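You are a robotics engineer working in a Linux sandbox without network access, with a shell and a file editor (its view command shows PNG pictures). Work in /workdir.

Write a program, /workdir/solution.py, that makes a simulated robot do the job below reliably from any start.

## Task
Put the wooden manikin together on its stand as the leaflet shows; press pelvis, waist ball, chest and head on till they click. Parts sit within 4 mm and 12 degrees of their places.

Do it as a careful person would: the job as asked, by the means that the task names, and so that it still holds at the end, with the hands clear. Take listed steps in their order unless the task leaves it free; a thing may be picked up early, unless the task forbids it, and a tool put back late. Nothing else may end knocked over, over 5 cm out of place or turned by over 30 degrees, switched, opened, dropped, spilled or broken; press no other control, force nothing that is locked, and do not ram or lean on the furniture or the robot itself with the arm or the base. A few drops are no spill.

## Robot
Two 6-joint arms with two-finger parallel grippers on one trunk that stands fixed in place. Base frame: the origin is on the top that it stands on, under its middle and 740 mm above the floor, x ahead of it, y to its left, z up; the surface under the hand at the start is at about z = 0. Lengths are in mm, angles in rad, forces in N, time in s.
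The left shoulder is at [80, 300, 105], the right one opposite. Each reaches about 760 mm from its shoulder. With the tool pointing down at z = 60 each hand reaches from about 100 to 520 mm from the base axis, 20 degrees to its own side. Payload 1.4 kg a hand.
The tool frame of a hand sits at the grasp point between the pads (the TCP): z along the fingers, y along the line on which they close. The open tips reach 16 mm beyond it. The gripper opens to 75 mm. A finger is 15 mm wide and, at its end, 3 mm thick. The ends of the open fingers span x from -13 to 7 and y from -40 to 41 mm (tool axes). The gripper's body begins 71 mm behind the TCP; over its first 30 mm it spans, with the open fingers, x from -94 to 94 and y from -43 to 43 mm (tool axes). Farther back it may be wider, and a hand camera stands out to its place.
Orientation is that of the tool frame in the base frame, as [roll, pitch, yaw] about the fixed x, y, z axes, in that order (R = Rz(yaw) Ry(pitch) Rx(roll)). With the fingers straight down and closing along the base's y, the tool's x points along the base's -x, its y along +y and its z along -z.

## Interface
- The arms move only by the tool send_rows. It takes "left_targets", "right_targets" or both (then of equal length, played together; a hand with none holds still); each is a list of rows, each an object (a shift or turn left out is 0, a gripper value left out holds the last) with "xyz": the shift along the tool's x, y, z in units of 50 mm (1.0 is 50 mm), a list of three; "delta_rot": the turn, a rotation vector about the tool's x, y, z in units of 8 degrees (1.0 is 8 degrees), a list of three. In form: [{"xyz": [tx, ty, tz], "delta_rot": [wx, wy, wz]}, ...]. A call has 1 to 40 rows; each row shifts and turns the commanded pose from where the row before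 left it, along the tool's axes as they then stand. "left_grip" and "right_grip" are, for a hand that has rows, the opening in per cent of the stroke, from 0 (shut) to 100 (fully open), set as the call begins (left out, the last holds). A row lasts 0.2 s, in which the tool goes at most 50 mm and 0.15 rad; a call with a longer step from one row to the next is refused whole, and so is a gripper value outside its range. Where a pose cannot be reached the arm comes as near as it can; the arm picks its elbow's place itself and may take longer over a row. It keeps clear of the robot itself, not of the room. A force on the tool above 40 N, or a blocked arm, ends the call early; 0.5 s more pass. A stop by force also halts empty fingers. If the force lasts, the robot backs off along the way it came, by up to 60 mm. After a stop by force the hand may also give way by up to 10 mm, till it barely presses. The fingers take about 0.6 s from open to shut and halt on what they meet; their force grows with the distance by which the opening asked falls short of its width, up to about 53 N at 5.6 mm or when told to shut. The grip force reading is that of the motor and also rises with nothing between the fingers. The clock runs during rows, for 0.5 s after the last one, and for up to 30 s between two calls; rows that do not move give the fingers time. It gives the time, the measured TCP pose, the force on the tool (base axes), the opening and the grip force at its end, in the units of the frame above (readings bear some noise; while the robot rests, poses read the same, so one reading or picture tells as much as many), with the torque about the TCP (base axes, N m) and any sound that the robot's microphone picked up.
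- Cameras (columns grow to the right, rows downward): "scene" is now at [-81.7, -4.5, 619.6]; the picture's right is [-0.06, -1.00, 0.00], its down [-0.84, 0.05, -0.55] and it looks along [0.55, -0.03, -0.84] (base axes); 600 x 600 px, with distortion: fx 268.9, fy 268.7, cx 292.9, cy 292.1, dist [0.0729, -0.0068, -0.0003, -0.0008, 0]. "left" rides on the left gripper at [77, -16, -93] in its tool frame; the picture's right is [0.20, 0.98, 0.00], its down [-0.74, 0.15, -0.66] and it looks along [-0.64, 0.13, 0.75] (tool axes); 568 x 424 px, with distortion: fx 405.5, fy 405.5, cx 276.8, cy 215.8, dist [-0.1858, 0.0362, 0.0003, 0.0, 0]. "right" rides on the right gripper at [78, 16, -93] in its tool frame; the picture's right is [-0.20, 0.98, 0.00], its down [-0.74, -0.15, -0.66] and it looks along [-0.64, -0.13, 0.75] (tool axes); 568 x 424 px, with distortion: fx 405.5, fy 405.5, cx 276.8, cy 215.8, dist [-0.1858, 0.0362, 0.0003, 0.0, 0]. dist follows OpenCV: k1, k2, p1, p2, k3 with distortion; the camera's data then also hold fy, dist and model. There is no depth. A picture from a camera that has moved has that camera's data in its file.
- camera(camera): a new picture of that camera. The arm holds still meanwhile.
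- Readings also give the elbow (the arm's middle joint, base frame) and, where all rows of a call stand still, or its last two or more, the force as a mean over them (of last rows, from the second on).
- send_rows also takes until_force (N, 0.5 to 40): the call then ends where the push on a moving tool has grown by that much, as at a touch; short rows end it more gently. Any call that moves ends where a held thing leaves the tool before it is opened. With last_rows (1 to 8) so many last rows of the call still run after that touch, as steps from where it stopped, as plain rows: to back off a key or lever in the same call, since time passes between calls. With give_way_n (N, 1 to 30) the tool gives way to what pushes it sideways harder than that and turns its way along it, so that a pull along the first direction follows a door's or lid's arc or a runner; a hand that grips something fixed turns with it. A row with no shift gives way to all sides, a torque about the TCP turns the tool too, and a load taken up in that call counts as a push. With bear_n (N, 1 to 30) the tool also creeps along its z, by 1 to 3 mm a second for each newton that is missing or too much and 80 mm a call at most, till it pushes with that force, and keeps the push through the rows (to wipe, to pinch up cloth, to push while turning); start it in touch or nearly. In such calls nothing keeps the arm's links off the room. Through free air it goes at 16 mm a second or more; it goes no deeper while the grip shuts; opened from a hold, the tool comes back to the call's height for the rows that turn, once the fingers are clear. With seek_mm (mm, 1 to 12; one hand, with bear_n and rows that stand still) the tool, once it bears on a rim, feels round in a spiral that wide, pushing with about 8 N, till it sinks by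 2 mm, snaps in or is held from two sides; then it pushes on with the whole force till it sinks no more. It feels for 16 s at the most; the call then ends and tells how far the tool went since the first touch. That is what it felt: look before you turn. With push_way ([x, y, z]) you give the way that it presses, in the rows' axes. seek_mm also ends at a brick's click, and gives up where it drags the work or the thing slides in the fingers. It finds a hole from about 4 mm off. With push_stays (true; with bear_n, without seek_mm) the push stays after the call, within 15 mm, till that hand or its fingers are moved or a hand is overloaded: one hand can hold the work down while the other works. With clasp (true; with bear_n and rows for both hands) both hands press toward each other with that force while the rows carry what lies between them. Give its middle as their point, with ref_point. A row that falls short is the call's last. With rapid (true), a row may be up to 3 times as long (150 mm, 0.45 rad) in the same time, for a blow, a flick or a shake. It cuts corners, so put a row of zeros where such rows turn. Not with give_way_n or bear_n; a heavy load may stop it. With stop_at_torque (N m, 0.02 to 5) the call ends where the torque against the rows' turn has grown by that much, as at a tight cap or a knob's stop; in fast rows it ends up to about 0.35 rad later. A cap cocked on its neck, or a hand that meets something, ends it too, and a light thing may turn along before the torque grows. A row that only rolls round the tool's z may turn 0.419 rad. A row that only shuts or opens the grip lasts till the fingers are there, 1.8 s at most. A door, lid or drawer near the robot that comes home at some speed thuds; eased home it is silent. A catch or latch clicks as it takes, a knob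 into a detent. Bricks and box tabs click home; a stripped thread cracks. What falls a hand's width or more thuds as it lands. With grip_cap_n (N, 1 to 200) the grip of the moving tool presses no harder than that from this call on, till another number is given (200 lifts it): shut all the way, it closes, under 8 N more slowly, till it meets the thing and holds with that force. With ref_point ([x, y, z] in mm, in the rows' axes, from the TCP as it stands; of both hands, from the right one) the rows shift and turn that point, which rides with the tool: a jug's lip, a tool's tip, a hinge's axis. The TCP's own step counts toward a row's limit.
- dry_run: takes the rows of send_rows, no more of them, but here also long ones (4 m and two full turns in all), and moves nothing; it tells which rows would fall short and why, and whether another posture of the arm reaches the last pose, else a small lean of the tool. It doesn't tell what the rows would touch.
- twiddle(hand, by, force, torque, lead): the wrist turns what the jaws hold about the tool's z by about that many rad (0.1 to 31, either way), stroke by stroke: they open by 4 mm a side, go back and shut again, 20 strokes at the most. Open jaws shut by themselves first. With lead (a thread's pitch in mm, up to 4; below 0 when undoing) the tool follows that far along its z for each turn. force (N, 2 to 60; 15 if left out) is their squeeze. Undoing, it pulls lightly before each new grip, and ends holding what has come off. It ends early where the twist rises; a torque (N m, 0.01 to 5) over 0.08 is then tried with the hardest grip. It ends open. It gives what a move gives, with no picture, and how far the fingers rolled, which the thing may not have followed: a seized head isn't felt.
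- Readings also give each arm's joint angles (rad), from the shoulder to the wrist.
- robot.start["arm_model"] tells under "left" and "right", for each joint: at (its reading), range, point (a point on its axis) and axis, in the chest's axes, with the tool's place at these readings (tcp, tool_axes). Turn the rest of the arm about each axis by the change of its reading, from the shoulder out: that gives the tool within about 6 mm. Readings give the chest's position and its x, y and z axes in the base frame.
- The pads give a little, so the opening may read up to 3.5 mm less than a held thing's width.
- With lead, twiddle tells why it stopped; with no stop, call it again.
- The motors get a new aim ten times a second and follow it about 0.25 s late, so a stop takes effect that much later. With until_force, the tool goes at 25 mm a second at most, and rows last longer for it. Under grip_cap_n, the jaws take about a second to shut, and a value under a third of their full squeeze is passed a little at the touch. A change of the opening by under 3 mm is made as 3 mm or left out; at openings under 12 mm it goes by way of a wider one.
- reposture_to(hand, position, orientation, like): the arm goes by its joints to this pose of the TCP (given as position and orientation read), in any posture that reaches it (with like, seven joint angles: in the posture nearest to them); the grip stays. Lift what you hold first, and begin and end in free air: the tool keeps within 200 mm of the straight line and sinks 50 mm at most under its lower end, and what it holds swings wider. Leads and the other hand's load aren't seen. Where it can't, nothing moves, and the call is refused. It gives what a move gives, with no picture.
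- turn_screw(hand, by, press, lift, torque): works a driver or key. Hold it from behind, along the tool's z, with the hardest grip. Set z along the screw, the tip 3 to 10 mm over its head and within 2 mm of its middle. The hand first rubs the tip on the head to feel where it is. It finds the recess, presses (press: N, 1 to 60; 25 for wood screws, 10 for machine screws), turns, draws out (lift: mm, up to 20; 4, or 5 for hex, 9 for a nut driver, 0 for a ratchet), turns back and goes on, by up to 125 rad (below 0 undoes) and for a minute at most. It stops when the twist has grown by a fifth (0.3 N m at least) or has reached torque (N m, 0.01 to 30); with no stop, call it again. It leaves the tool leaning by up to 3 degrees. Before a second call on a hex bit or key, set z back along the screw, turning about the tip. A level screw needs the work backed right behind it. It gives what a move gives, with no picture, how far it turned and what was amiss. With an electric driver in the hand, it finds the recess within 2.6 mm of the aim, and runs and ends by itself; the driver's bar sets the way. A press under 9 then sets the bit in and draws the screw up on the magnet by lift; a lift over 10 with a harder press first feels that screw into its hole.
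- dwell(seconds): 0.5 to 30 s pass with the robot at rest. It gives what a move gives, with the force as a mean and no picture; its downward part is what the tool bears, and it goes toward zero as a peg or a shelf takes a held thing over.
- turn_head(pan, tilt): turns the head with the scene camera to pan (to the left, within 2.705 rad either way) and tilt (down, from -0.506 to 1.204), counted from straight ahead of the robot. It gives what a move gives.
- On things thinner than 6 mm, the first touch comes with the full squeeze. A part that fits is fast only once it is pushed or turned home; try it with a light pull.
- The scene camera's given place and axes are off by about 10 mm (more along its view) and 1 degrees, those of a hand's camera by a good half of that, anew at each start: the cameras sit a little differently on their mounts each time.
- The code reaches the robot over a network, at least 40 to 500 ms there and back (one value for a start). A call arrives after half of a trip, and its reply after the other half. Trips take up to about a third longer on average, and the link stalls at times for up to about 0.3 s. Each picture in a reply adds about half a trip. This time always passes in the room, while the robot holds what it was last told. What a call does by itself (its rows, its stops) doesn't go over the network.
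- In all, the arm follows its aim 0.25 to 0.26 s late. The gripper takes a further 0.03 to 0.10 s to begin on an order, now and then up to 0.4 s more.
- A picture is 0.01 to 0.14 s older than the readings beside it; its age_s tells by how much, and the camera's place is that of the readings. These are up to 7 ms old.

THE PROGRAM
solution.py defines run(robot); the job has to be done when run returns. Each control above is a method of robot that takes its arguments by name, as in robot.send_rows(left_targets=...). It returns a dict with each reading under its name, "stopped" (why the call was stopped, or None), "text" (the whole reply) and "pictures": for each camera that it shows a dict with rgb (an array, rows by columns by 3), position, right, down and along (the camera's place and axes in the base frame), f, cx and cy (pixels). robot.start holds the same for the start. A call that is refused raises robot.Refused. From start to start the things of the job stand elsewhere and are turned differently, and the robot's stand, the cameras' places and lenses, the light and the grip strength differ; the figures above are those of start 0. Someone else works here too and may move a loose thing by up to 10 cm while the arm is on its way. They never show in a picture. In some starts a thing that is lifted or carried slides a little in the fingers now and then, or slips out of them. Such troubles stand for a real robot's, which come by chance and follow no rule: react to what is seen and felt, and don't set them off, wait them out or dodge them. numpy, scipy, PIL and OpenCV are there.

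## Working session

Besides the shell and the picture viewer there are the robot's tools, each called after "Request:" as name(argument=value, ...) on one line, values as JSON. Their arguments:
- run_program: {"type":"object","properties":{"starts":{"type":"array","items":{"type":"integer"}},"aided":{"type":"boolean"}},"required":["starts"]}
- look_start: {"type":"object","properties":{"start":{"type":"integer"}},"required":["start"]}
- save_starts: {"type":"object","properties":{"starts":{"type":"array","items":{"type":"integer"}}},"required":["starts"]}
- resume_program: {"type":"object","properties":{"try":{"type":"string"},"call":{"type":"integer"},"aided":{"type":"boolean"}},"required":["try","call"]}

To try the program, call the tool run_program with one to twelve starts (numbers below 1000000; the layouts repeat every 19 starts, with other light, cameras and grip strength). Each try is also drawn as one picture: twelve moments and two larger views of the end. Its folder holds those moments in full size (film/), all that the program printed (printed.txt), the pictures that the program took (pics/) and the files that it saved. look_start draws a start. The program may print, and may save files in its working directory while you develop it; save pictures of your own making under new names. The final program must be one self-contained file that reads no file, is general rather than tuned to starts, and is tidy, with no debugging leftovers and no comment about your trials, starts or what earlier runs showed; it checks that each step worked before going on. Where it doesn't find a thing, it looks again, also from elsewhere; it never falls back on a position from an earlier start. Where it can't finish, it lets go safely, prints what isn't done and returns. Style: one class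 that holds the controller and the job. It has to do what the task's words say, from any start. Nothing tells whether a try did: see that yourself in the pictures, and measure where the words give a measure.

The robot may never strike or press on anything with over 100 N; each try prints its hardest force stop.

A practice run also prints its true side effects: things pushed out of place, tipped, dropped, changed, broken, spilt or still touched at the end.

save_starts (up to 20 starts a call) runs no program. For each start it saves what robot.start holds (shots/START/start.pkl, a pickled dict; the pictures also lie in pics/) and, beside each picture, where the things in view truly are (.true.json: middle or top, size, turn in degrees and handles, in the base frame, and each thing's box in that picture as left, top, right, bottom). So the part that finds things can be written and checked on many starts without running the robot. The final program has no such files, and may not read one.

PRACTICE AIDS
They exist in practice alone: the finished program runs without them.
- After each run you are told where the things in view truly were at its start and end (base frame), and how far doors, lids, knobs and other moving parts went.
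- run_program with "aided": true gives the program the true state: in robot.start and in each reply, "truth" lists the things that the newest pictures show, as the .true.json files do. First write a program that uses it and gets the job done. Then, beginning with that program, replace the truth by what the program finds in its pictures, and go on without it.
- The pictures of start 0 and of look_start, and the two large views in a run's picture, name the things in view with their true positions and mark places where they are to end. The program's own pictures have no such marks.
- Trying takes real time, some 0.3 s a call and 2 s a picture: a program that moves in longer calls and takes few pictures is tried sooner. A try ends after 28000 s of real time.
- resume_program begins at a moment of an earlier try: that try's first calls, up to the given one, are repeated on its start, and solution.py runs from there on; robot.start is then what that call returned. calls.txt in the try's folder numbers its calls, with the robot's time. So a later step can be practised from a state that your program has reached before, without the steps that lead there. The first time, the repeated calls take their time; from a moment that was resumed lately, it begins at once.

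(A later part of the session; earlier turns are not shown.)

```bash
cd /workdir/dev; cat src/25_kinds.py src/30_pictures.py
```

```text
# ---------------------------------------------------------------- the kit

BOARD_HALF, BOARD_TOP = np.array([250.0, 310.0]), 9.0
# The leaflet's face lies at x = foot + lean * z from the board's middle.
LEAFLET_FOOT, LEAFLET_LEAN, LEAFLET_HALF, LEAFLET_TOP = 43.0, 0.73, 212.0, 280.0
BOARD_PINS = np.array([(-100, 178), (-100, 118), (-180, 178), (-180, 118), (-180, -122), (-180, -193)])
LEG_SPREAD, ARM_SPREAD, PEG_LENGTH, ROD_TOP = 19.0, 22.0, 10.8, 168.6
LIMB = make_pose(about(0, 0.128), (0, 20.8, -0.9))                # an arm's shoulder, from the top of its pin
ARM_DROOP = make_pose(about(0, -0.05), (0, 0, 0.3))               # how an arm hangs in the play of its pin


def wood(heights, *radii, **options):
    return loft(np.column_stack([heights, *radii]), "wood", **options)


def peg(base, radius=2.28):
    return loft([(base + 0.05, radius), (base + PEG_LENGTH - 1, radius), (base + PEG_LENGTH, radius - 0.7)], "steel", corners=16)


def hole(middle=0.0, radius=2.7):
    return loft([(-0.1, radius), (-0.02, radius)], "hole", (0, middle, 0), corners=12)


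def square(middle, half, heights, stuff):
    return block((-half, half), (middle - half, middle + half), heights, stuff)


def sole():
    arc = np.linspace(0, np.pi / 2, 7)
    return solid([(way * (end - radius + (radius - bevel) * np.cos(a)), side * (9.3 - radius + (radius - bevel) * np.sin(a)), z)
                  for z, bevel in ((0, 0.7), (0.7, 0), (9.4, 0), (10.1, 0.7))
                  for way, end, radius in ((-1, 33.4, 8.1), (1, 11.8, 5.5)) for side in (1, -1) for a in arc], "wood")


def arm_pieces():
    """A bridge with a square pin under it, and the limb that hangs from its end."""
    limb = [ball(0, 9.3, -10, 10, "wood"), wood([-4, -19.9, -35.7, -51.5], [7.3, 8.3, 7.4, 5.7], corners=20),
            ball(-54.5, 6.4, -58.5, -50.5, "wood"), wood([-57.5, -70.8, -84.2, -97.5], [5.8, 6.8, 5.2, 4.2], corners=20),
            wood([-96.5, -105.7, -115, -120.8], [4.9, 7.6, 6.4, 2.7], [3.8, 4.2, 3.6, 1.5], corners=20)]
    return [bevelled((-6.2, 6.2), (-4.2, 20.8), (0, 6.2), "wood"), bevelled((-3, 3), (-3, 3), (-10.5, 1), "steel"),
            *(solid(carry(LIMB, piece.points), "wood") for piece in limb)]


def across(place, width, worth=0.0, headings=(0,), slopes=(0,), frame=np.eye(4)):
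    """Lines through a place along which the fingers may close on a part; headings and slopes are in degrees."""
    return [Record(frame=frame @ make_pose(about(2, np.radians(heading)) @ about(0, np.radians(slope)), place),
                   width=width, worth=worth) for heading, slope in product(headings, slopes)]


def make_grasps(points, lines):
    """The tool poses round some lines in which the closing fingers meet the part nowhere else."""
    angles, depths = (part.ravel() for part in np.meshgrid(np.radians(np.arange(0, 360, 6)), [1, 5, 8, 11]))
    tools = make_pose(about(1, angles)) @ shift(np.outer(-depths, UP))
    holds = np.interp(depths, [1, 5, 8, 11], [0, -0.1, -0.5, -1.2])
    poses, widths, worth, fit = [np.zeros((0, 4, 4))], [], [], []
    for line in lines:
        local = carry(inverse(line.frame), points)
        beyond = np.abs(local[:, 1]) - line.width / 2
        local[(beyond > 0.3) & (beyond < 10), 1] = line.width / 2 + 2
        local = local[(beyond > 0.3) | (np.linalg.norm(local, axis=1) > 50)]
        clear = np.array([hand_distance("left", carry(inverse(tool), local), line.width + 1.4).min(initial=1) > 0.4
                          for tool in tools])
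        poses.append(line.frame @ tools[clear])
        widths += [line.width] * clear.sum()
        worth += list(line.worth + holds[clear])
        fit += [line.worth > MAKESHIFT] * clear.sum()
    return Record(poses=np.concatenate(poses), widths=np.array(widths), worth=np.array(worth), fit=np.array(fit))


def make_kind(name, pieces, height, symmetry=1, rests=(), lines=(), tight=0.0):
    """A kind of thing. Its symmetry about z is 1, 2 or 0 for round; its rests are (axis, degrees) from upright.

    A part that is pressed on till it clicks is tight on its peg over the last so many millimetres.
    """
    points = np.concatenate([piece.points for piece in pieces])
    low, high = points.min(0), points.max(0)
    fine, spins, core = skin(pieces, 4), symmetry or 30, None
    if rests:
        core = np.stack(np.meshgrid(*map(np.arange, low + 1, high, [4] * 3)), -1).reshape(-1, 3)
        core = core[distance_to(bundle(pieces, [0] * len(pieces)), core) < 0]
    return Record(name=name, pieces=pieces, height=height, symmetry=symmetry, tight=tight, points=points,
                  middle=(low + high) / 2, radius=np.linalg.norm(points - (low + high) / 2, axis=1).max(),
                  rests=[about(axis, np.radians(degrees)) for axis, degrees in rests],
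                  spins=make_pose(about(2, np.arange(spins) * 2 * np.pi / spins)),
                  wooden=np.array([piece.stuff == "wood" for piece in pieces]),
                  core=core, skin=fine, rough_skin=skin(pieces, 9), grasps=make_grasps(skin(pieces, 2.5) if lines else fine, sum(lines, [])))


MAKESHIFT = -1.5                    # the worth of a grasp that will do to shift a part but not to fit it
BOTH_WAYS, ALL_ROUND, ENDWISE = (0, 180), range(0, 360, 15), (90, -90)
FOOT = make_kind(
    "foot", [sole(), ball(15.6, 7.7, 10.1, 20.1, "wood"), peg(20.1, 2.2), square(0, 3.3, (-0.1, -0.02), "hole")], 20.1,
    rests=[(0, 0), (0, 90), (0, -90), (1, 90), (1, -150)],
    lines=[*(across((x, 0, z), 18.6, 2.2 - 0.2 * z, BOTH_WAYS) for x, z in product((-21, -8, 5), (6, 9, 12))),
           *(across((-10.8, 0, z), 45.2, 1.4 - 0.2 * z, (90, -90)) for z in (6, 9, 12)),
           across((0, 0, 26), 4.4, 0.2, ALL_ROUND), across((0, 0, 29), 4.4, 0.0, ALL_ROUND),
           across((-23, 0, 5), 10.1, MAKESHIFT, slopes=ENDWISE), across((0, 0, 16), 15.4, MAKESHIFT, ALL_ROUND[::2])])
SHIN = make_kind(
    "shin", [wood(np.linspace(0, 47.5, 7), [6.4, 7.3, 8.45, 9.45, 10.35, 10.2, 8.7]),
             ball(52.6, 8.7, 47.5, 58.1, "wood"), peg(58.1), hole()], 58.1, 0,
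    rests=[(1, 0), (1, 84)],
    lines=[across((0, 0, 35), 20.8), across((0, 0, 53), 17.4, -1.2), across((0, 0, 14), 18, MAKESHIFT)])
THIGH = make_kind(
    "thigh", [wood(np.linspace(0, 52, 7), [7.75, 9.5, 10.7, 11.9, 13.05, 13.0, 11.0]),
              ball(55.3, 10.4, 52, 62.1, "wood"), peg(62.1), hole()], 62.1, 0,
    rests=[(1, 0), (1, 82)],
    lines=[across((0, 0, 39), 26.2), across((0, 0, 16), 22.6, MAKESHIFT), across((0, 0, 70), 4.6, MAKESHIFT)])
PELVIS = make_kind(
    "pelvis", [wood([0, 7.1, 12, 17.8, 25.6, 29.7], [17.8, 19.3, 19.05, 18.15, 15.1, 10.6],
                    [28.3, 31.2, 30.6, 29.4, 24.4, 16.5], power=2.7, corners=48),
               peg(29.7), hole(0, 2.2), hole(LEG_SPREAD, 3), hole(-LEG_SPREAD, 3)], 30.4, 2, tight=2.5,
    rests=[(1, 0), (1, 90), (1, 140)],
    lines=[across((0, 0, 9), 38.6, 0, [90]), across((0, 0, 13), 38.6, -0.4, [90]),
           across((0, 0, 9), 62.2, -0.7), across((0, 0, 13), 62.2, -1.1),
           across((0, 11, 14.85), 29.7, MAKESHIFT, slopes=ENDWISE), across((0, 0, 37.5), 4.6, MAKESHIFT, ALL_ROUND[:12:2])])
WAIST = make_kind(
    "waist ball", [ball(11.4, 15, 0, 22.2, "wood"), peg(22.2), hole()], 22.5, 0, tight=2.5,
    rests=[(1, 0), (1, 70), (1, 125)],
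    lines=[across((0, 0, 11.4), 30), across((0, 0, 14.5), 30, -0.4),
           across((0, 0, 11.4), 30, MAKESHIFT, slopes=(25, -25)), across((0, 0, 30), 4.6, MAKESHIFT)])
CHEST = make_kind(
    "chest", [wood([0, 8.8, 17.6, 27, 36.3, 44.6, 51.9], [12, 15, 16.7, 18.5, 19.2, 19.4, 17.8],
                   [19.1, 23.5, 26.2, 29.1, 30.3, 31.3, 28.9], power=2.75, corners=48),
              peg(51.9), hole(), *(square(y, 3.1, (51.9, 52), "hole") for y in (ARM_SPREAD, -ARM_SPREAD))], 52.2, 2, tight=2.5,
    rests=[(1, 0), (1, 85), (1, 145), (0, 75)],
    lines=[across((0, 0, 39), 38.8, 0, [90]), across((0, 0, 42), 62.6, -0.3),
           across((0, 13, 26), 51.9, MAKESHIFT, slopes=ENDWISE), across((9.5, 0, 26), 51.9, MAKESHIFT, slopes=ENDWISE),
           across((0, 0, 59.5), 4.6, MAKESHIFT - 1, ALL_ROUND[:12:2])])
HEAD = make_kind(
    "head", [wood([9.9, 15.6, 21.3, 27.8, 34.3, 40.4, 45, 48], [8.1, 11.6, 13.8, 15.4, 15.8, 14.6, 11.4, 6.4]),
             wood([0, 10.9], [7.6, 7.6], corners=24), hole()], 48, 0, tight=8.4,
    rests=[(1, 0), (1, 77), (1, 100)],
    lines=[across((0, 0, 32.5), 31.6), across((0, 0, 32.5), 32.4, MAKESHIFT, slopes=(18, -18)),
           across((0, 0, 3), 15.2, MAKESHIFT), across((0, 0, 24), 48, MAKESHIFT, slopes=ENDWISE)])
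ARM = make_kind(
    "arm", arm_pieces(), 9, rests=[(1, 90), (1, -90)],
    lines=[across((0, 6, 3.5), 12.4, 0.2, (90, -90)), across((0, 0, 0), 18.6, -0.2, ALL_ROUND, frame=LIMB),
           across((0, 0, 0), 18.6, -0.6, ALL_ROUND, (25, -25), LIMB), across((0, 0, -21), 16.6, -0.5, ALL_ROUND, frame=LIMB),
           across((0, 0, -38), 15.6, -1.0, ALL_ROUND[::2], frame=LIMB), across((0, 0, -71), 13.6, MAKESHIFT, ALL_ROUND[::2], frame=LIMB)])
STAND = make_kind("stand", [loft([(0, 59.8), (13.9, 59.8), (17.8, 55.9)], "black", corners=72),
                            loft([(17.8, 1.85), (ROD_TOP, 1.85)], "steel", corners=12),
                            *(square(y, 2.8, (17.8, 25.8), "steel") for y in (LEG_SPREAD, -LEG_SPREAD))], 17.8, 2)
POST = make_kind("post", [square(0, 7.8, (0, 134), "wood")], 134)
LOOSE_KINDS = (FOOT, FOOT, SHIN, SHIN, THIGH, THIGH, PELVIS, WAIST, CHEST, HEAD)


def joined(kind, other, pose):
    """The kind that a thing becomes when another is fixed to it at a pose."""
    more = [solid(carry(pose, piece.points), piece.stuff) for piece in other.pieces if piece.middle[2] > 0 or piece.stuff != "hole"]
    return make_kind(kind.name, kind.pieces + more, kind.height)


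def make_thing(kind, pose=None):
    """A thing in the room. Its pose is None while it is not known; its haunt is where it was last known to rest."""
    return Record(identity=object(), kind=kind, pose=pose, haunt=None, support=0.0, seen=0, stopovers=0)


def expect(thing, spreads, pose=None, frame=None):
    """Says where the next fit expects a thing, with the spreads of its place (x and y, z) and turn (tilt, yaw).

    The spreads hold at the thing's origin in the base axes, or else in the given frame.
    """
    flat, height, tilt, yaw = spreads
    thing.pose = thing.prior = thing.pose if pose is None else pose
    frame = shift(thing.pose[:3, 3]) if frame is None else frame
    change = np.kron(np.eye(2), frame[:3, :3].T)
    change[:3, 3:] = frame[:3, :3].T @ cross_matrix(thing.pose[:3, 3] - frame[:3, 3])
    thing.firmness = change.T / np.array([flat, flat, height, tilt, tilt, yaw]) ** 2 @ change
    return thing


def upright(pose, height):
    return make_pose(about(2, heading_of(pose)), (*pose[:2, 3], height))


def middle_of(thing):
    return carry(thing.pose, thing.kind.middle)


def resting(kind, rotation, place):
    """The pose of a thing that rests, so turned, on a place."""
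    return make_pose(rotation, place - np.r_[(rotation @ kind.middle)[:2], (kind.points @ rotation[2]).min()])


def headings(kind, rest, count):
    """A resting thing turned about the vertical in so many steps, less those in which it looks the same."""
    different = (1, count, count // 2)[kind.symmetry] if rest[2, 2] > 0.99 else count
    return about(2, np.arange(different) * 2 * np.pi / count) @ rest


def nearest_spin(kind, pose, like):
    """Of the poses in which a thing looks as it does in this one, the one that is turned most like another."""
    if kind.symmetry:
        poses = pose @ kind.spins
        return poses[(poses[:, :3, :3] * like[:3, :3]).sum((1, 2)).argmax()]
    return make_pose(turn(np.cross(like[:3, 2], pose[:3, 2]) / np.sinc(angle_between(like[:3, 2], pose[:3, 2]) / np.pi))
                     @ like[:3, :3], pose[:3, 3])


def make_seats():
    """The parts' seats in the leaflet's order. A seat's pose, in the stand's frame, is None till it is filled."""
    def seat(name, kind, under, offset=0.0, lead=PEG_LENGTH):
        return Record(name=name, kind=kind, under=under, offset=offset, lead=lead, pose=None, fast=False)

    base = Record(kind=STAND, pose=np.eye(4))
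    feet = [seat(hand + " foot", FOOT, base, SIDE[hand] * LEG_SPREAD, 8.0) for hand in HANDS]
    shins = [seat(hand + " shin", SHIN, foot) for hand, foot in zip(HANDS, feet)]
    thighs = [seat(hand + " thigh", THIGH, shin) for hand, shin in zip(HANDS, shins)]
    pelvis = seat("pelvis", PELVIS, thighs[0])
    waist = seat("waist ball", WAIST, pelvis)
    chest = seat("chest", CHEST, waist)
    arms = [seat(hand + " arm", ARM, chest, SIDE[hand] * ARM_SPREAD) for hand in HANDS]
    return [*feet, *shins, *thighs, pelvis, waist, chest, *arms, seat("head", HEAD, chest)]


def seat_on_stand(seat):
    """Where a part belongs in the stand's frame, going by the part that it rests on. The pelvis goes by the rod."""
    pose = seat.under.pose @ shift((0, seat.offset, seat.under.kind.height))
    if seat.kind is PELVIS:
        return shift(UP * (pose[2, 3] + 0.3))
    if seat.offset:
        return pose @ make_pose(about(2, np.pi * (seat.kind is ARM and seat.offset < 0)))
    return pose @ make_pose(about(2, -heading_of(pose)))


# ---------------------------------------------------------------- pictures

# Every picture is redrawn as this camera without distortion would have taken it.
FOCAL, WIDTH, HEIGHT = 420.0, 720, 540
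CENTRE = np.array([WIDTH, HEIGHT]) / 2


def straighten(picture):
    """The picture without distortion, and which of its pixels are filled."""
    lens = np.array([[picture["f"], 0, picture["cx"]], [0, picture["fy"], picture["cy"]], [0, 0, 1]])
    ideal = np.array([[FOCAL, 0, CENTRE[0]], [0, FOCAL, CENTRE[1]], [0, 0, 1]])
    across, down = cv2.initUndistortRectifyMap(lens, np.asarray(picture["dist"], float), None, ideal,
                                               (WIDTH, HEIGHT), cv2.CV_32FC1)
    rgb = np.ascontiguousarray(picture["rgb"], np.uint8)
    filled = (across > 2) & (down > 2) & (across < rgb.shape[1] - 3) & (down < rgb.shape[0] - 3)
    return cv2.remap(rgb, across, down, cv2.INTER_CUBIC, borderMode=cv2.BORDER_REPLICATE), filled


def project(camera, points):
    """The pixels and depths of points."""
    local = (points - camera[:3, 3]) @ camera[:3, :3]
    return local[..., :2] / np.maximum(local[..., 2:], 1) * FOCAL + CENTRE, local[..., 2]


def pixel_change(camera, points):
    """How the pixels of points change as the points shift."""
    local = ((points - camera[..., :3, 3])[:, None] @ camera[..., :3, :3])[:, 0]
    depth = np.maximum(local[:, 2], 20)[:, None, None]
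    slope = np.concatenate([np.broadcast_to(np.eye(2), (len(local), 2, 2)), -local[:, :2, None] / depth], 2)
    return FOCAL / depth * slope @ np.swapaxes(camera[..., :3, :3], -1, -2)


def look_up(image, pixels):
    """An image's values at some pixels; zero outside it."""
    pixels = np.clip(pixels, -9, 9999).astype(np.float32)
    flat = pixels.reshape(-1, 2)
    rows = np.resize(flat, (len(flat) // 1000 + 1, 1000, 2))
    values = cv2.remap(image, rows, None, cv2.INTER_LINEAR)
    return values.reshape((-1,) + image.shape[2:])[:len(flat)].reshape(pixels.shape[:-1] + image.shape[2:])


def feature_tracks(views):
    """Spots that several views share, as view numbers, spot numbers and pixels."""
    sift, found = cv2.SIFT_create(nfeatures=2000, contrastThreshold=0.012), []
    for view in views:
        keys, looks = sift.detectAndCompute(cv2.cvtColor(view.rgb, cv2.COLOR_RGB2GRAY), view.filled.astype(np.uint8))
        small = [i for i, key in enumerate(keys) if key.size < 12]
        looks = looks[small] if small else np.zeros((0, 128), np.float32)
        found.append((np.array([keys[i].pt for i in small]) - 0.25, np.sqrt(looks / (looks.sum(1, keepdims=True) + 1))))
    starts = np.cumsum([0] + [len(pixels) for pixels, _ in found])
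    pairs = [np.zeros((2, 0), int)]
    for i, j in combinations(range(len(views)), 2):
        if views[i].pose[:3, 2] @ views[j].pose[:3, 2] < 0.6 or min(len(found[i][0]), len(found[j][0])) < 20:
            continue
        likeness = found[i][1] @ found[j][1].T
        best, (second, first) = likeness.argmax(1), np.partition(likeness, -2, axis=1)[:, -2:].T
        mutual = likeness.argmax(0)[best] == np.arange(len(best))
        on_fingers = np.abs(found[i][0] - found[j][0][best]).max(1) < 3
        mine = np.nonzero((1 - first < 0.5 * (1 - second)) & mutual & ~on_fingers)[0]
        if len(mine) < 15:
            continue
        agreed = cv2.findEssentialMat(found[i][0][mine], found[j][0][best[mine]], FOCAL, tuple(CENTRE),
                                      cv2.RANSAC, 0.999, 1.0)[1]
        if agreed is not None and np.count_nonzero(agreed) >= 15:
            mine = mine[agreed.ravel() > 0]
            pairs.append(np.array([starts[i] + mine, starts[j] + best[mine]]))
    pairs = np.concatenate(pairs, axis=1)
    graph = sparse.coo_matrix((np.ones(pairs.shape[1]), tuple(pairs)), shape=(starts[-1],) * 2)
    spot = connected_components(graph, directed=False)[1]
    seen_in = np.repeat(np.arange(len(views)), np.diff(starts))
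    count = np.bincount(spot)
    once_each = np.bincount(np.unique(np.c_[spot, seen_in], axis=0)[:, 0]) == count
    keep = ((count >= 3) & once_each)[spot]
    pixels = np.concatenate([pixels.reshape(-1, 2) for pixels, _ in found])
    return Record(view=seen_in[keep], spot=np.unique(spot[keep], return_inverse=True)[1], pixels=pixels[keep])


def triangulate(cameras, tracks):
    rays = unit((cameras[tracks.view, :3, :3] @ np.c_[(tracks.pixels - CENTRE) / FOCAL,
                                                      np.ones(len(tracks.view))][..., None])[..., 0])
    across = np.eye(3) - rays[:, :, None] * rays[:, None, :]
    count = tracks.spot.max() + 1
    left, right = np.zeros((count, 3, 3)), np.zeros((count, 3, 1))
    np.add.at(left, tracks.spot, across)
    np.add.at(right, tracks.spot, across @ cameras[tracks.view, :3, 3:])
    return np.linalg.solve(left + 1e-6 * np.eye(3), right)[..., 0]


def track_equations(cameras, tracks, tolerance):
    """The normal equations that shared spots give for nudges of the cameras, and the spots' median miss."""
    camera, places = cameras[tracks.view], triangulate(cameras, tracks)
    for _ in range(3):
        lever = places[tracks.spot] - camera[:, :3, 3]
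        local = (lever[:, None] @ camera[:, :3, :3])[:, 0]
        miss = local[:, :2] / np.maximum(local[:, 2:], 20) * FOCAL + CENTRE - tracks.pixels
        weight = (local[:, 2] > 50) / np.sqrt(1 + (miss ** 2).sum(1) / tolerance ** 2) / max(0.4, tolerance / 3)
        by_place = pixel_change(camera, places[tracks.spot]) * weight[:, None, None]
        weighed = (miss * weight[:, None])[..., None]
        firmness, pull = np.zeros((len(places), 3, 3)), np.zeros((len(places), 3, 1))
        np.add.at(firmness, tracks.spot, by_place.transpose(0, 2, 1) @ by_place)
        np.add.at(pull, tracks.spot, by_place.transpose(0, 2, 1) @ weighed)
        looseness = np.linalg.inv(firmness + 1e-6 * np.eye(3))
        places = places - (looseness @ pull)[..., 0]
    rows = np.arange(len(miss) + 1)
    by_camera = sparse.bsr_matrix((np.concatenate([-by_place, by_place @ cross_matrix(lever)], 2), tracks.view, rows),
                                  shape=(2 * len(miss), 6 * len(cameras))).tocsr()
    shared = by_camera.T @ sparse.bsr_matrix((by_place, tracks.spot, rows), shape=(2 * len(miss), 3 * len(places)))
    eased = shared @ sparse.bsr_matrix((looseness, np.arange(len(places)), np.arange(len(places) + 1)))
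    return ((by_camera.T @ by_camera - eased @ shared.T).toarray(), by_camera.T @ weighed.ravel() - eased @ pull.ravel(),
            np.median(np.linalg.norm(miss, axis=1)))
```

```bash
cd /workdir/dev; cat src/50_core.py
```

```text
# ---------------------------------------------------------------- the controller and the job

ROW_SHIFT, ROW_TURN, MOST_ROWS = 50.0, np.radians(8), 40
PARK = np.radians([-25, -35, 115, 45, 90, 0])
SURVEY = {"left": np.radians([[13, -34, 106, 80, 106, -76], [52, 18, 74, 75, 131, -106], [64, 21, 63, 80, 120, -55],
                              [42, 33, 40, 70, 108, 10], [45, 6, 77, 68, 49, 56], [38, 4, 87, 78, 36, 65],
                              [36, -6, 88, 63, 48, 86], [51, 7, 86, 46, 31, 75], [25, -30, 109, 80, 76, 103],
                              [11, -9, 85, 80, 31, 80], [-12, -4, 88, 78, 34, 89], [23, -1, 123, -29, 41, 82]]),
          "right": np.radians([[4, -22, 116, 77, 32, 63], [-3, -31, 107, 65, 30, 92], [-4, -31, 107, 75, 62, 75],
                               [43, -18, 91, 78, 88, 104], [44, 5, 89, 62, 50, 87], [19, 16, 77, 61, 39, 101],
                               [37, -7, 124, -19, 115, 82], [53, 5, 77, 80, 110, -58], [34, 23, 52, 76, 95, -46],
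                               [-4, -18, 105, 65, 102, -105], [11, -27, 107, 80, 103, -106],
                               [5, -40, 119, 80, 117, -100], [42, -2, 118, -6, 142, -78]])}
UNSEEN_HEIGHT = 190.0
MAST = np.array([(0, 0, z, 45) for z in range(0, 640, 40)], float)
TRAVEL_MARGIN, CRUISING_HEIGHT = 8.0, 110.0
DOUBTFUL, STILL_THERE, FOUND, CERTAIN = 0.25, 0.33, 0.48, 0.62             # shares of a thing's outline
# How far a view may be from where the joint readings put it.
FIXED_VIEW, SURVEY_VIEW, LOOSE_VIEW = np.repeat([(0.05, 0.0002), (0.25, 0.0008), (1.2, 0.004)], 3, axis=1)
GRIP_FORCE, PRESS_FORCES = 30.0, (4, 7, 10, 13, 16, 20, 24, 28, 32)
LIFT, HOVER = 30.0, 3.5
# Ways to go about a grasp: how much wider than the part the fingers open, how much of the room round the hand is
# given up, from how far the hand comes straight on, and how far it rises and draws back with the part.
PICKING = Record(spare=15, slack=0, standoff=40, rise=LIFT, back=0)
SQUEEZING = Record(spare=8, slack=4.5, standoff=40, rise=9, back=40)
PRISING = Record(spare=8, slack=4.5, standoff=40, rise=20, back=0)
MEETING = Record(spare=11, slack=0, standoff=60, rise=0, back=0)
LEAVING = Record(spare=10, slack=0, standoff=40, rise=LIFT, back=0)
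FITTING = Record(spare=7, slack=0, standoff=40, rise=LIFT, back=0)
MEETING_LOW, MEETING_HIGH = (170, -170, 150), (330, 130, 300)
STOPOVER_COST, HANDOVER_COST = 1.5, 3.0
MOST_MOVES, MOST_SETBACKS = 150, 12

Setback = RuntimeError


class ManikinBuilder:
    def __init__(self, robot):
        self.robot = robot
        self.reading = robot.start
        self.chance = np.random.default_rng(0)
        self.arms = {hand: Record(errors=np.zeros(ERROR_COUNT), play=np.zeros(6), trim=np.zeros(3), aim=self.read_pose(hand),
                                  mount=None, held=None, grasp=None, width=0.0, purpose=None, barred=[], tried=[])
                     for hand in HANDS}
        self.things, self.seats, self.furniture = [], make_seats(), MAST
        self.figure = None                  # the stand with the parts that are on it
        self.clues, self.searched = [], []  # places at which to look for missing things, and those looked at
        self.clicked = False

    # ------------------------------------------------------------ readings

    def read_pose(self, hand):
        rotation = Rotation.from_euler("xyz", self.reading[hand + "_orientation"]).as_matrix()
        return make_pose(rotation, self.reading[hand + "_position"])

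    def joints(self, hand):
        return solve_joints(hand, self.read_pose(hand))

    def gap(self, hand):
        return float(self.reading[hand + "_finger_gap"])

    def has_lost_hold(self, hand):
        arm = self.arms[hand]
        return arm.held is not None and self.gap(hand) < max(arm.width - 5, 1.5)

    def links(self, hand, joints, play=0.0):
        return true_links(hand, joints, play, self.arms[hand].errors)

    def tool(self, hand):
        """Where the tool truly is."""
        return self.links(hand, self.joints(hand), self.arms[hand].play)[-1]

    def joints_for(self, hand, pose):
        """The joint readings at which the tool truly has a pose, or each of several."""
        errors = self.arms[hand].errors
        angles = solve_joints(hand, inverse(foot_error(hand, errors)) @ pose)
        return angles - errors[6:12] - sag(hand, angles)

    # ------------------------------------------------------------ moving

    def send(self, hand, aims, rest=0, **options):
        """Takes the commanded pose through some poses. A move that is cut short is a setback."""
        arm = self.arms[hand]
        aims = list(aims)
        aims += [aims[-1] if aims else arm.aim] * rest
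        for first in range(0, len(aims), MOST_ROWS):
            batch = aims[first:first + MOST_ROWS]
            steps = [inverse(a) @ b for a, b in zip([arm.aim] + batch, batch)]
            rows = [{"xyz": (step[:3, 3] / ROW_SHIFT).tolist(),
                     "delta_rot": (turn_vector(step[:3, :3]) / ROW_TURN).tolist()} for step in steps]
            before = self.joints(hand)
            self.reading = self.robot.send_rows(**{hand + "_targets": rows}, **options)
            arm.play = np.clip(arm.play + np.nan_to_num(self.joints(hand) - before) / 0.003, -1, 1)
            arm.aim = batch[-1]
            self.clicked |= any(sound in str(self.reading.get("heard")) for sound in ("snap", "click"))
            self.log_move(hand, len(rows), options)  #D
            if self.reading["stopped"] or "out of reach" in self.reading["text"]:
                reason = self.reading["stopped"] or "out of reach"
                self.reset_aim(hand)
                raise Setback(f"the {hand} arm stopped: {reason}")
            if self.has_lost_hold(hand):
                raise Setback(f"the {arm.held.kind.name} has left the tool")

    def reset_aim(self, hand):
        """Makes the pose at which a stopped arm has come to rest its commanded one."""
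        arm, reading = self.arms[hand], self.robot.dwell(seconds=1.5)
        self.reading = reading
        arm.aim, arm.trim = self.read_pose(hand), np.zeros(3)
        with suppress(self.robot.Refused):
            self.reading = self.robot.reposture_to(hand=hand, position=reading[hand + "_position"],
                                                   orientation=reading[hand + "_orientation"],
                                                   like=reading[hand + "_joint angles"])

    def grip(self, hand, gap, **options):
        """Opens the fingers to a gap, or shuts them."""
        gap = min(gap, OPEN_GAP)
        if not gap or abs(gap - self.gap(hand)) > 2.5:
            self.send(hand, [], 1, **{hand + "_grip": float(100 * gap / OPEN_GAP)}, **options)

    def glide(self, hand, pose, step=10.0, rest=0):
        """Takes the tool straight to a pose."""
        arm = self.arms[hand]
        joints = self.joints_for(hand, pose)
        if joint_room(joints) < 0:
            raise Setback(f"the {hand} arm does not reach")
        way = deviation(shift(arm.trim) @ link_poses(hand, joints)[-1], arm.aim)
        count = int(max(np.linalg.norm(way[:3]), 170 * np.linalg.norm(way[3:])) / step) + 1
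        self.send(hand, [nudge(arm.aim, way * share) for share in np.arange(1, count + 1) / count], rest)

    def settle(self, hand, pose, within, step=10.0):
        """Glides to a pose and trims the command till the soft joints have truly got there."""
        for _ in range(3):
            self.glide(hand, pose, step, rest=1)
            miss = deviation(pose, self.tool(hand))[:3]
            if np.linalg.norm(miss * (1, 1, 0.45)) < within:
                break
            self.arms[hand].trim = self.arms[hand].trim + np.clip(0.7 * miss, -3, 3)

    def ease(self, hand, way, stir=0.0):
        """Shifts the command slowly. With a radius to stir by it circles on the way, so that what touches slides."""
        count = max(int(np.linalg.norm(way) / 1.2) + 1, int(4 * stir))
        shares = np.arange(1, count + 1) / count
        circles = about(2, np.arange(count) * 1.3 + self.chance.uniform(0, 7))[..., 0]
        ways = np.outer(shares, way) + circles * stir * np.sqrt(np.sin(np.pi * shares).clip(0))[:, None]
        self.send(hand, shift(ways) @ self.arms[hand].aim, 1)

    def follow(self, hand, path, step=28.0, rest=0):
        """Goes along straight lines between joint readings."""
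        arm = self.arms[hand]
        arm.trim = np.zeros(3)
        last, aims = solve_joints(hand, arm.aim), []
        for joints in path:
            fine = link_poses(hand, np.linspace(last, joints, 21))[-1]
            rates = [(np.linalg.norm(way[:3]) / step, np.linalg.norm(way[3:]) / (step * 0.0045))
                     for way in map(deviation, fine[1:], fine[:-1])]
            aims += list(link_poses(hand, np.linspace(last, joints, int(20 * np.max(rates)) + 2)[1:])[-1])
            last = joints
        try:
            self.send(hand, aims, rest)
        except Setback as setback:
            onward = solve_joints(hand, np.array(aims))
            nearest = joint_span(onward, self.joints(hand)).argmin()
            if "left the tool" not in str(setback):
                arm.barred.append(onward[min(nearest + 2, len(aims) - 1)])
            raise
        if len(aims) > 3:
            lately = self.joints(hand) - solve_joints(hand, aims[-3])
            arm.play = np.where(np.abs(lately) > 0.012, np.sign(lately), arm.play)

    def travel(self, hand, joints, rest=0):
        """Goes to some joint readings round all that is in the way, the other arm going aside if need be."""
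        path = self.find_path(hand, self.joints(hand), joints)
        aside = None if path else self.find_path(OTHER[hand], self.joints(OTHER[hand]), PARK)
        if aside:
            self.follow(OTHER[hand], aside)
            path = self.find_path(hand, self.joints(hand), joints)
        if not path:
            raise Setback(f"the {hand} arm finds no clear way")
        self.follow(hand, path, rest=rest)

    # ------------------------------------------------------------ keeping clear

    def obstacles(self, *without):
        """The furniture and the things that no hand holds, as rows of (x, y, z, radius)."""
        return np.concatenate([self.furniture] + [as_balls(carry(thing.pose, thing.kind.skin), 0.5) for thing in self.things
                                                  if thing.pose is not None and thing not in without
                                                  and not self.holder(thing)])

    def link_cover(self, hand, joints):
        """An arm without its hand, as rows of (x, y, z, radius)."""
        middles, radii = arm_balls(self.links(hand, joints))
        return np.r_[np.c_[middles, radii + 24], [np.r_[arm_foot(hand) - UP * 30, 90]]]

    def arm_cover(self, hand, joints=None, margin=12.0):
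        """An arm with its hand and load, as rows of (x, y, z, radius)."""
        joints = self.joints(hand) if joints is None else joints
        tool = self.links(hand, joints)[-1]
        return np.r_[self.link_cover(hand, joints), as_balls(carry(tool, hand_skin(hand, self.gap(hand))), margin),
                     as_balls(carry(tool, self.load(hand)), margin - 9)]

    def holder(self, thing):
        return next((hand for hand, arm in self.arms.items() if arm.held is thing), None)

    def load(self, hand):
        """Points on what a hand holds, in the tool's frame."""
        arm = self.arms[hand]
        return np.zeros((0, 3)) if arm.held is None else carry(arm.grasp, arm.held.kind.rough_skin)

    def floor(self, points, grow=4.0):
        """The height of what things rest on under each point, with the board taken as somewhat larger."""
        if self.figure is None:
            return np.full(points.shape[:-1], UNSEEN_HEIGHT)
        off_board = np.abs((points[..., :2] - self.board[:2, 3]) @ self.board[:2, :2]) - BOARD_HALF
        return np.where(np.maximum(off_board[..., 0], off_board[..., 1]) < grow, BOARD_TOP, 0.0)

    def on_table(self, thing):
        return middle_of(thing)[2] < 60 and carry(thing.pose, thing.kind.points)[:, 2].min() < BOARD_TOP + 10

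    def headroom(self, hand, tools, gaps, load=np.zeros((0, 3))):
        """For each tool pose, how high hand and load are over the table."""
        fingers, palm = hand_corners(hand, tools, gaps)
        points = np.concatenate([fingers, palm - UP * 7, carry(tools, load)], -2)
        return (points[..., 2] - self.floor(points)).min(-1)

    def clearance(self, hand, joints, gaps, balls, load=np.zeros((0, 3))):
        """For each row of joint readings, how far arm, hand and load are from some balls."""
        links = self.links(hand, joints)
        room = np.array([hand_room(hand, tool, gap, balls) for tool, gap in zip(links[-1], np.broadcast_to(gaps, len(joints)))])
        middles, radii = arm_balls(links)
        room = np.min([room, own_room(hand, links), (middles[..., 2] - radii).min(1) - 2], 0)
        for barred in self.arms[hand].barred:
            room = np.minimum(room, joint_span(joints, barred) / 4 - 10)
        coarse = balls[np.unique(np.round(balls[:, :3] / 16) @ (1, 1e3, 1e6), return_index=True)[1]]
        for middle, radius in zip(middles.transpose(1, 0, 2), radii):
            room = np.minimum(room, (cdist(middle, coarse[:, :3]) - coarse[:, 3]).min(1) - radius - 8)
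        if len(load):
            distance, nearest = cKDTree(balls[:, :3]).query(carry(links[-1], load))
            room = np.minimum(room, (distance - balls[nearest, 3]).min(1))
        return room

    def find_path(self, hand, start, goal):
        """A list of joint readings that rises, crosses over the loose things and sinks to the goal, or None."""
        balls = np.r_[self.obstacles(), self.arm_cover(OTHER[hand])]
        gap, load = self.gap(hand), self.load(hand)

        def room(joints):
            return np.minimum(self.clearance(hand, joints, gap, balls, load),
                              self.headroom(hand, self.links(hand, joints)[-1], gap, load) - level)

        def is_free(a, b):
            line = np.linspace(a, b, int(joint_span(a, b) / 9) + 2)
            needed = np.minimum(TRAVEL_MARGIN, (margins + 0.1 * joint_span(line[:, None], ends)).min(1))
            return all((room(line[k::4]) >= needed[k::4]).all() for k in range(min(4, len(line))))

        level, ends = 0.0, np.array([start, goal])
        margins, raised, heights = room(ends) - 1, [], []
        if margins[1] < -1:
            return None
        for end in ends:
            tool = self.links(hand, end)[-1]
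            height = self.headroom(hand, tool, gap, load)
            for rise in np.linspace(max(CRUISING_HEIGHT - height, 0) if self.figure else 0, 0, 4):
                joints = self.joints_for(hand, shift(UP * rise) @ tool) if rise else end
                if not rise or joint_room(joints) > 0.05 and is_free(end, joints):
                    break
            raised.append(joints)
            heights.append(height + rise)
        level, ends = max(min(*heights, CRUISING_HEIGHT) - 30, 0), np.array(raised)
        margins = np.minimum(room(ends) - 1, TRAVEL_MARGIN)
        between = connect(*ends, is_free, self.chance)
        return between and [joints for joints, last in zip([*between, goal], [start, *between])
                            if joints is goal or joint_span(joints, last) > 1]
```

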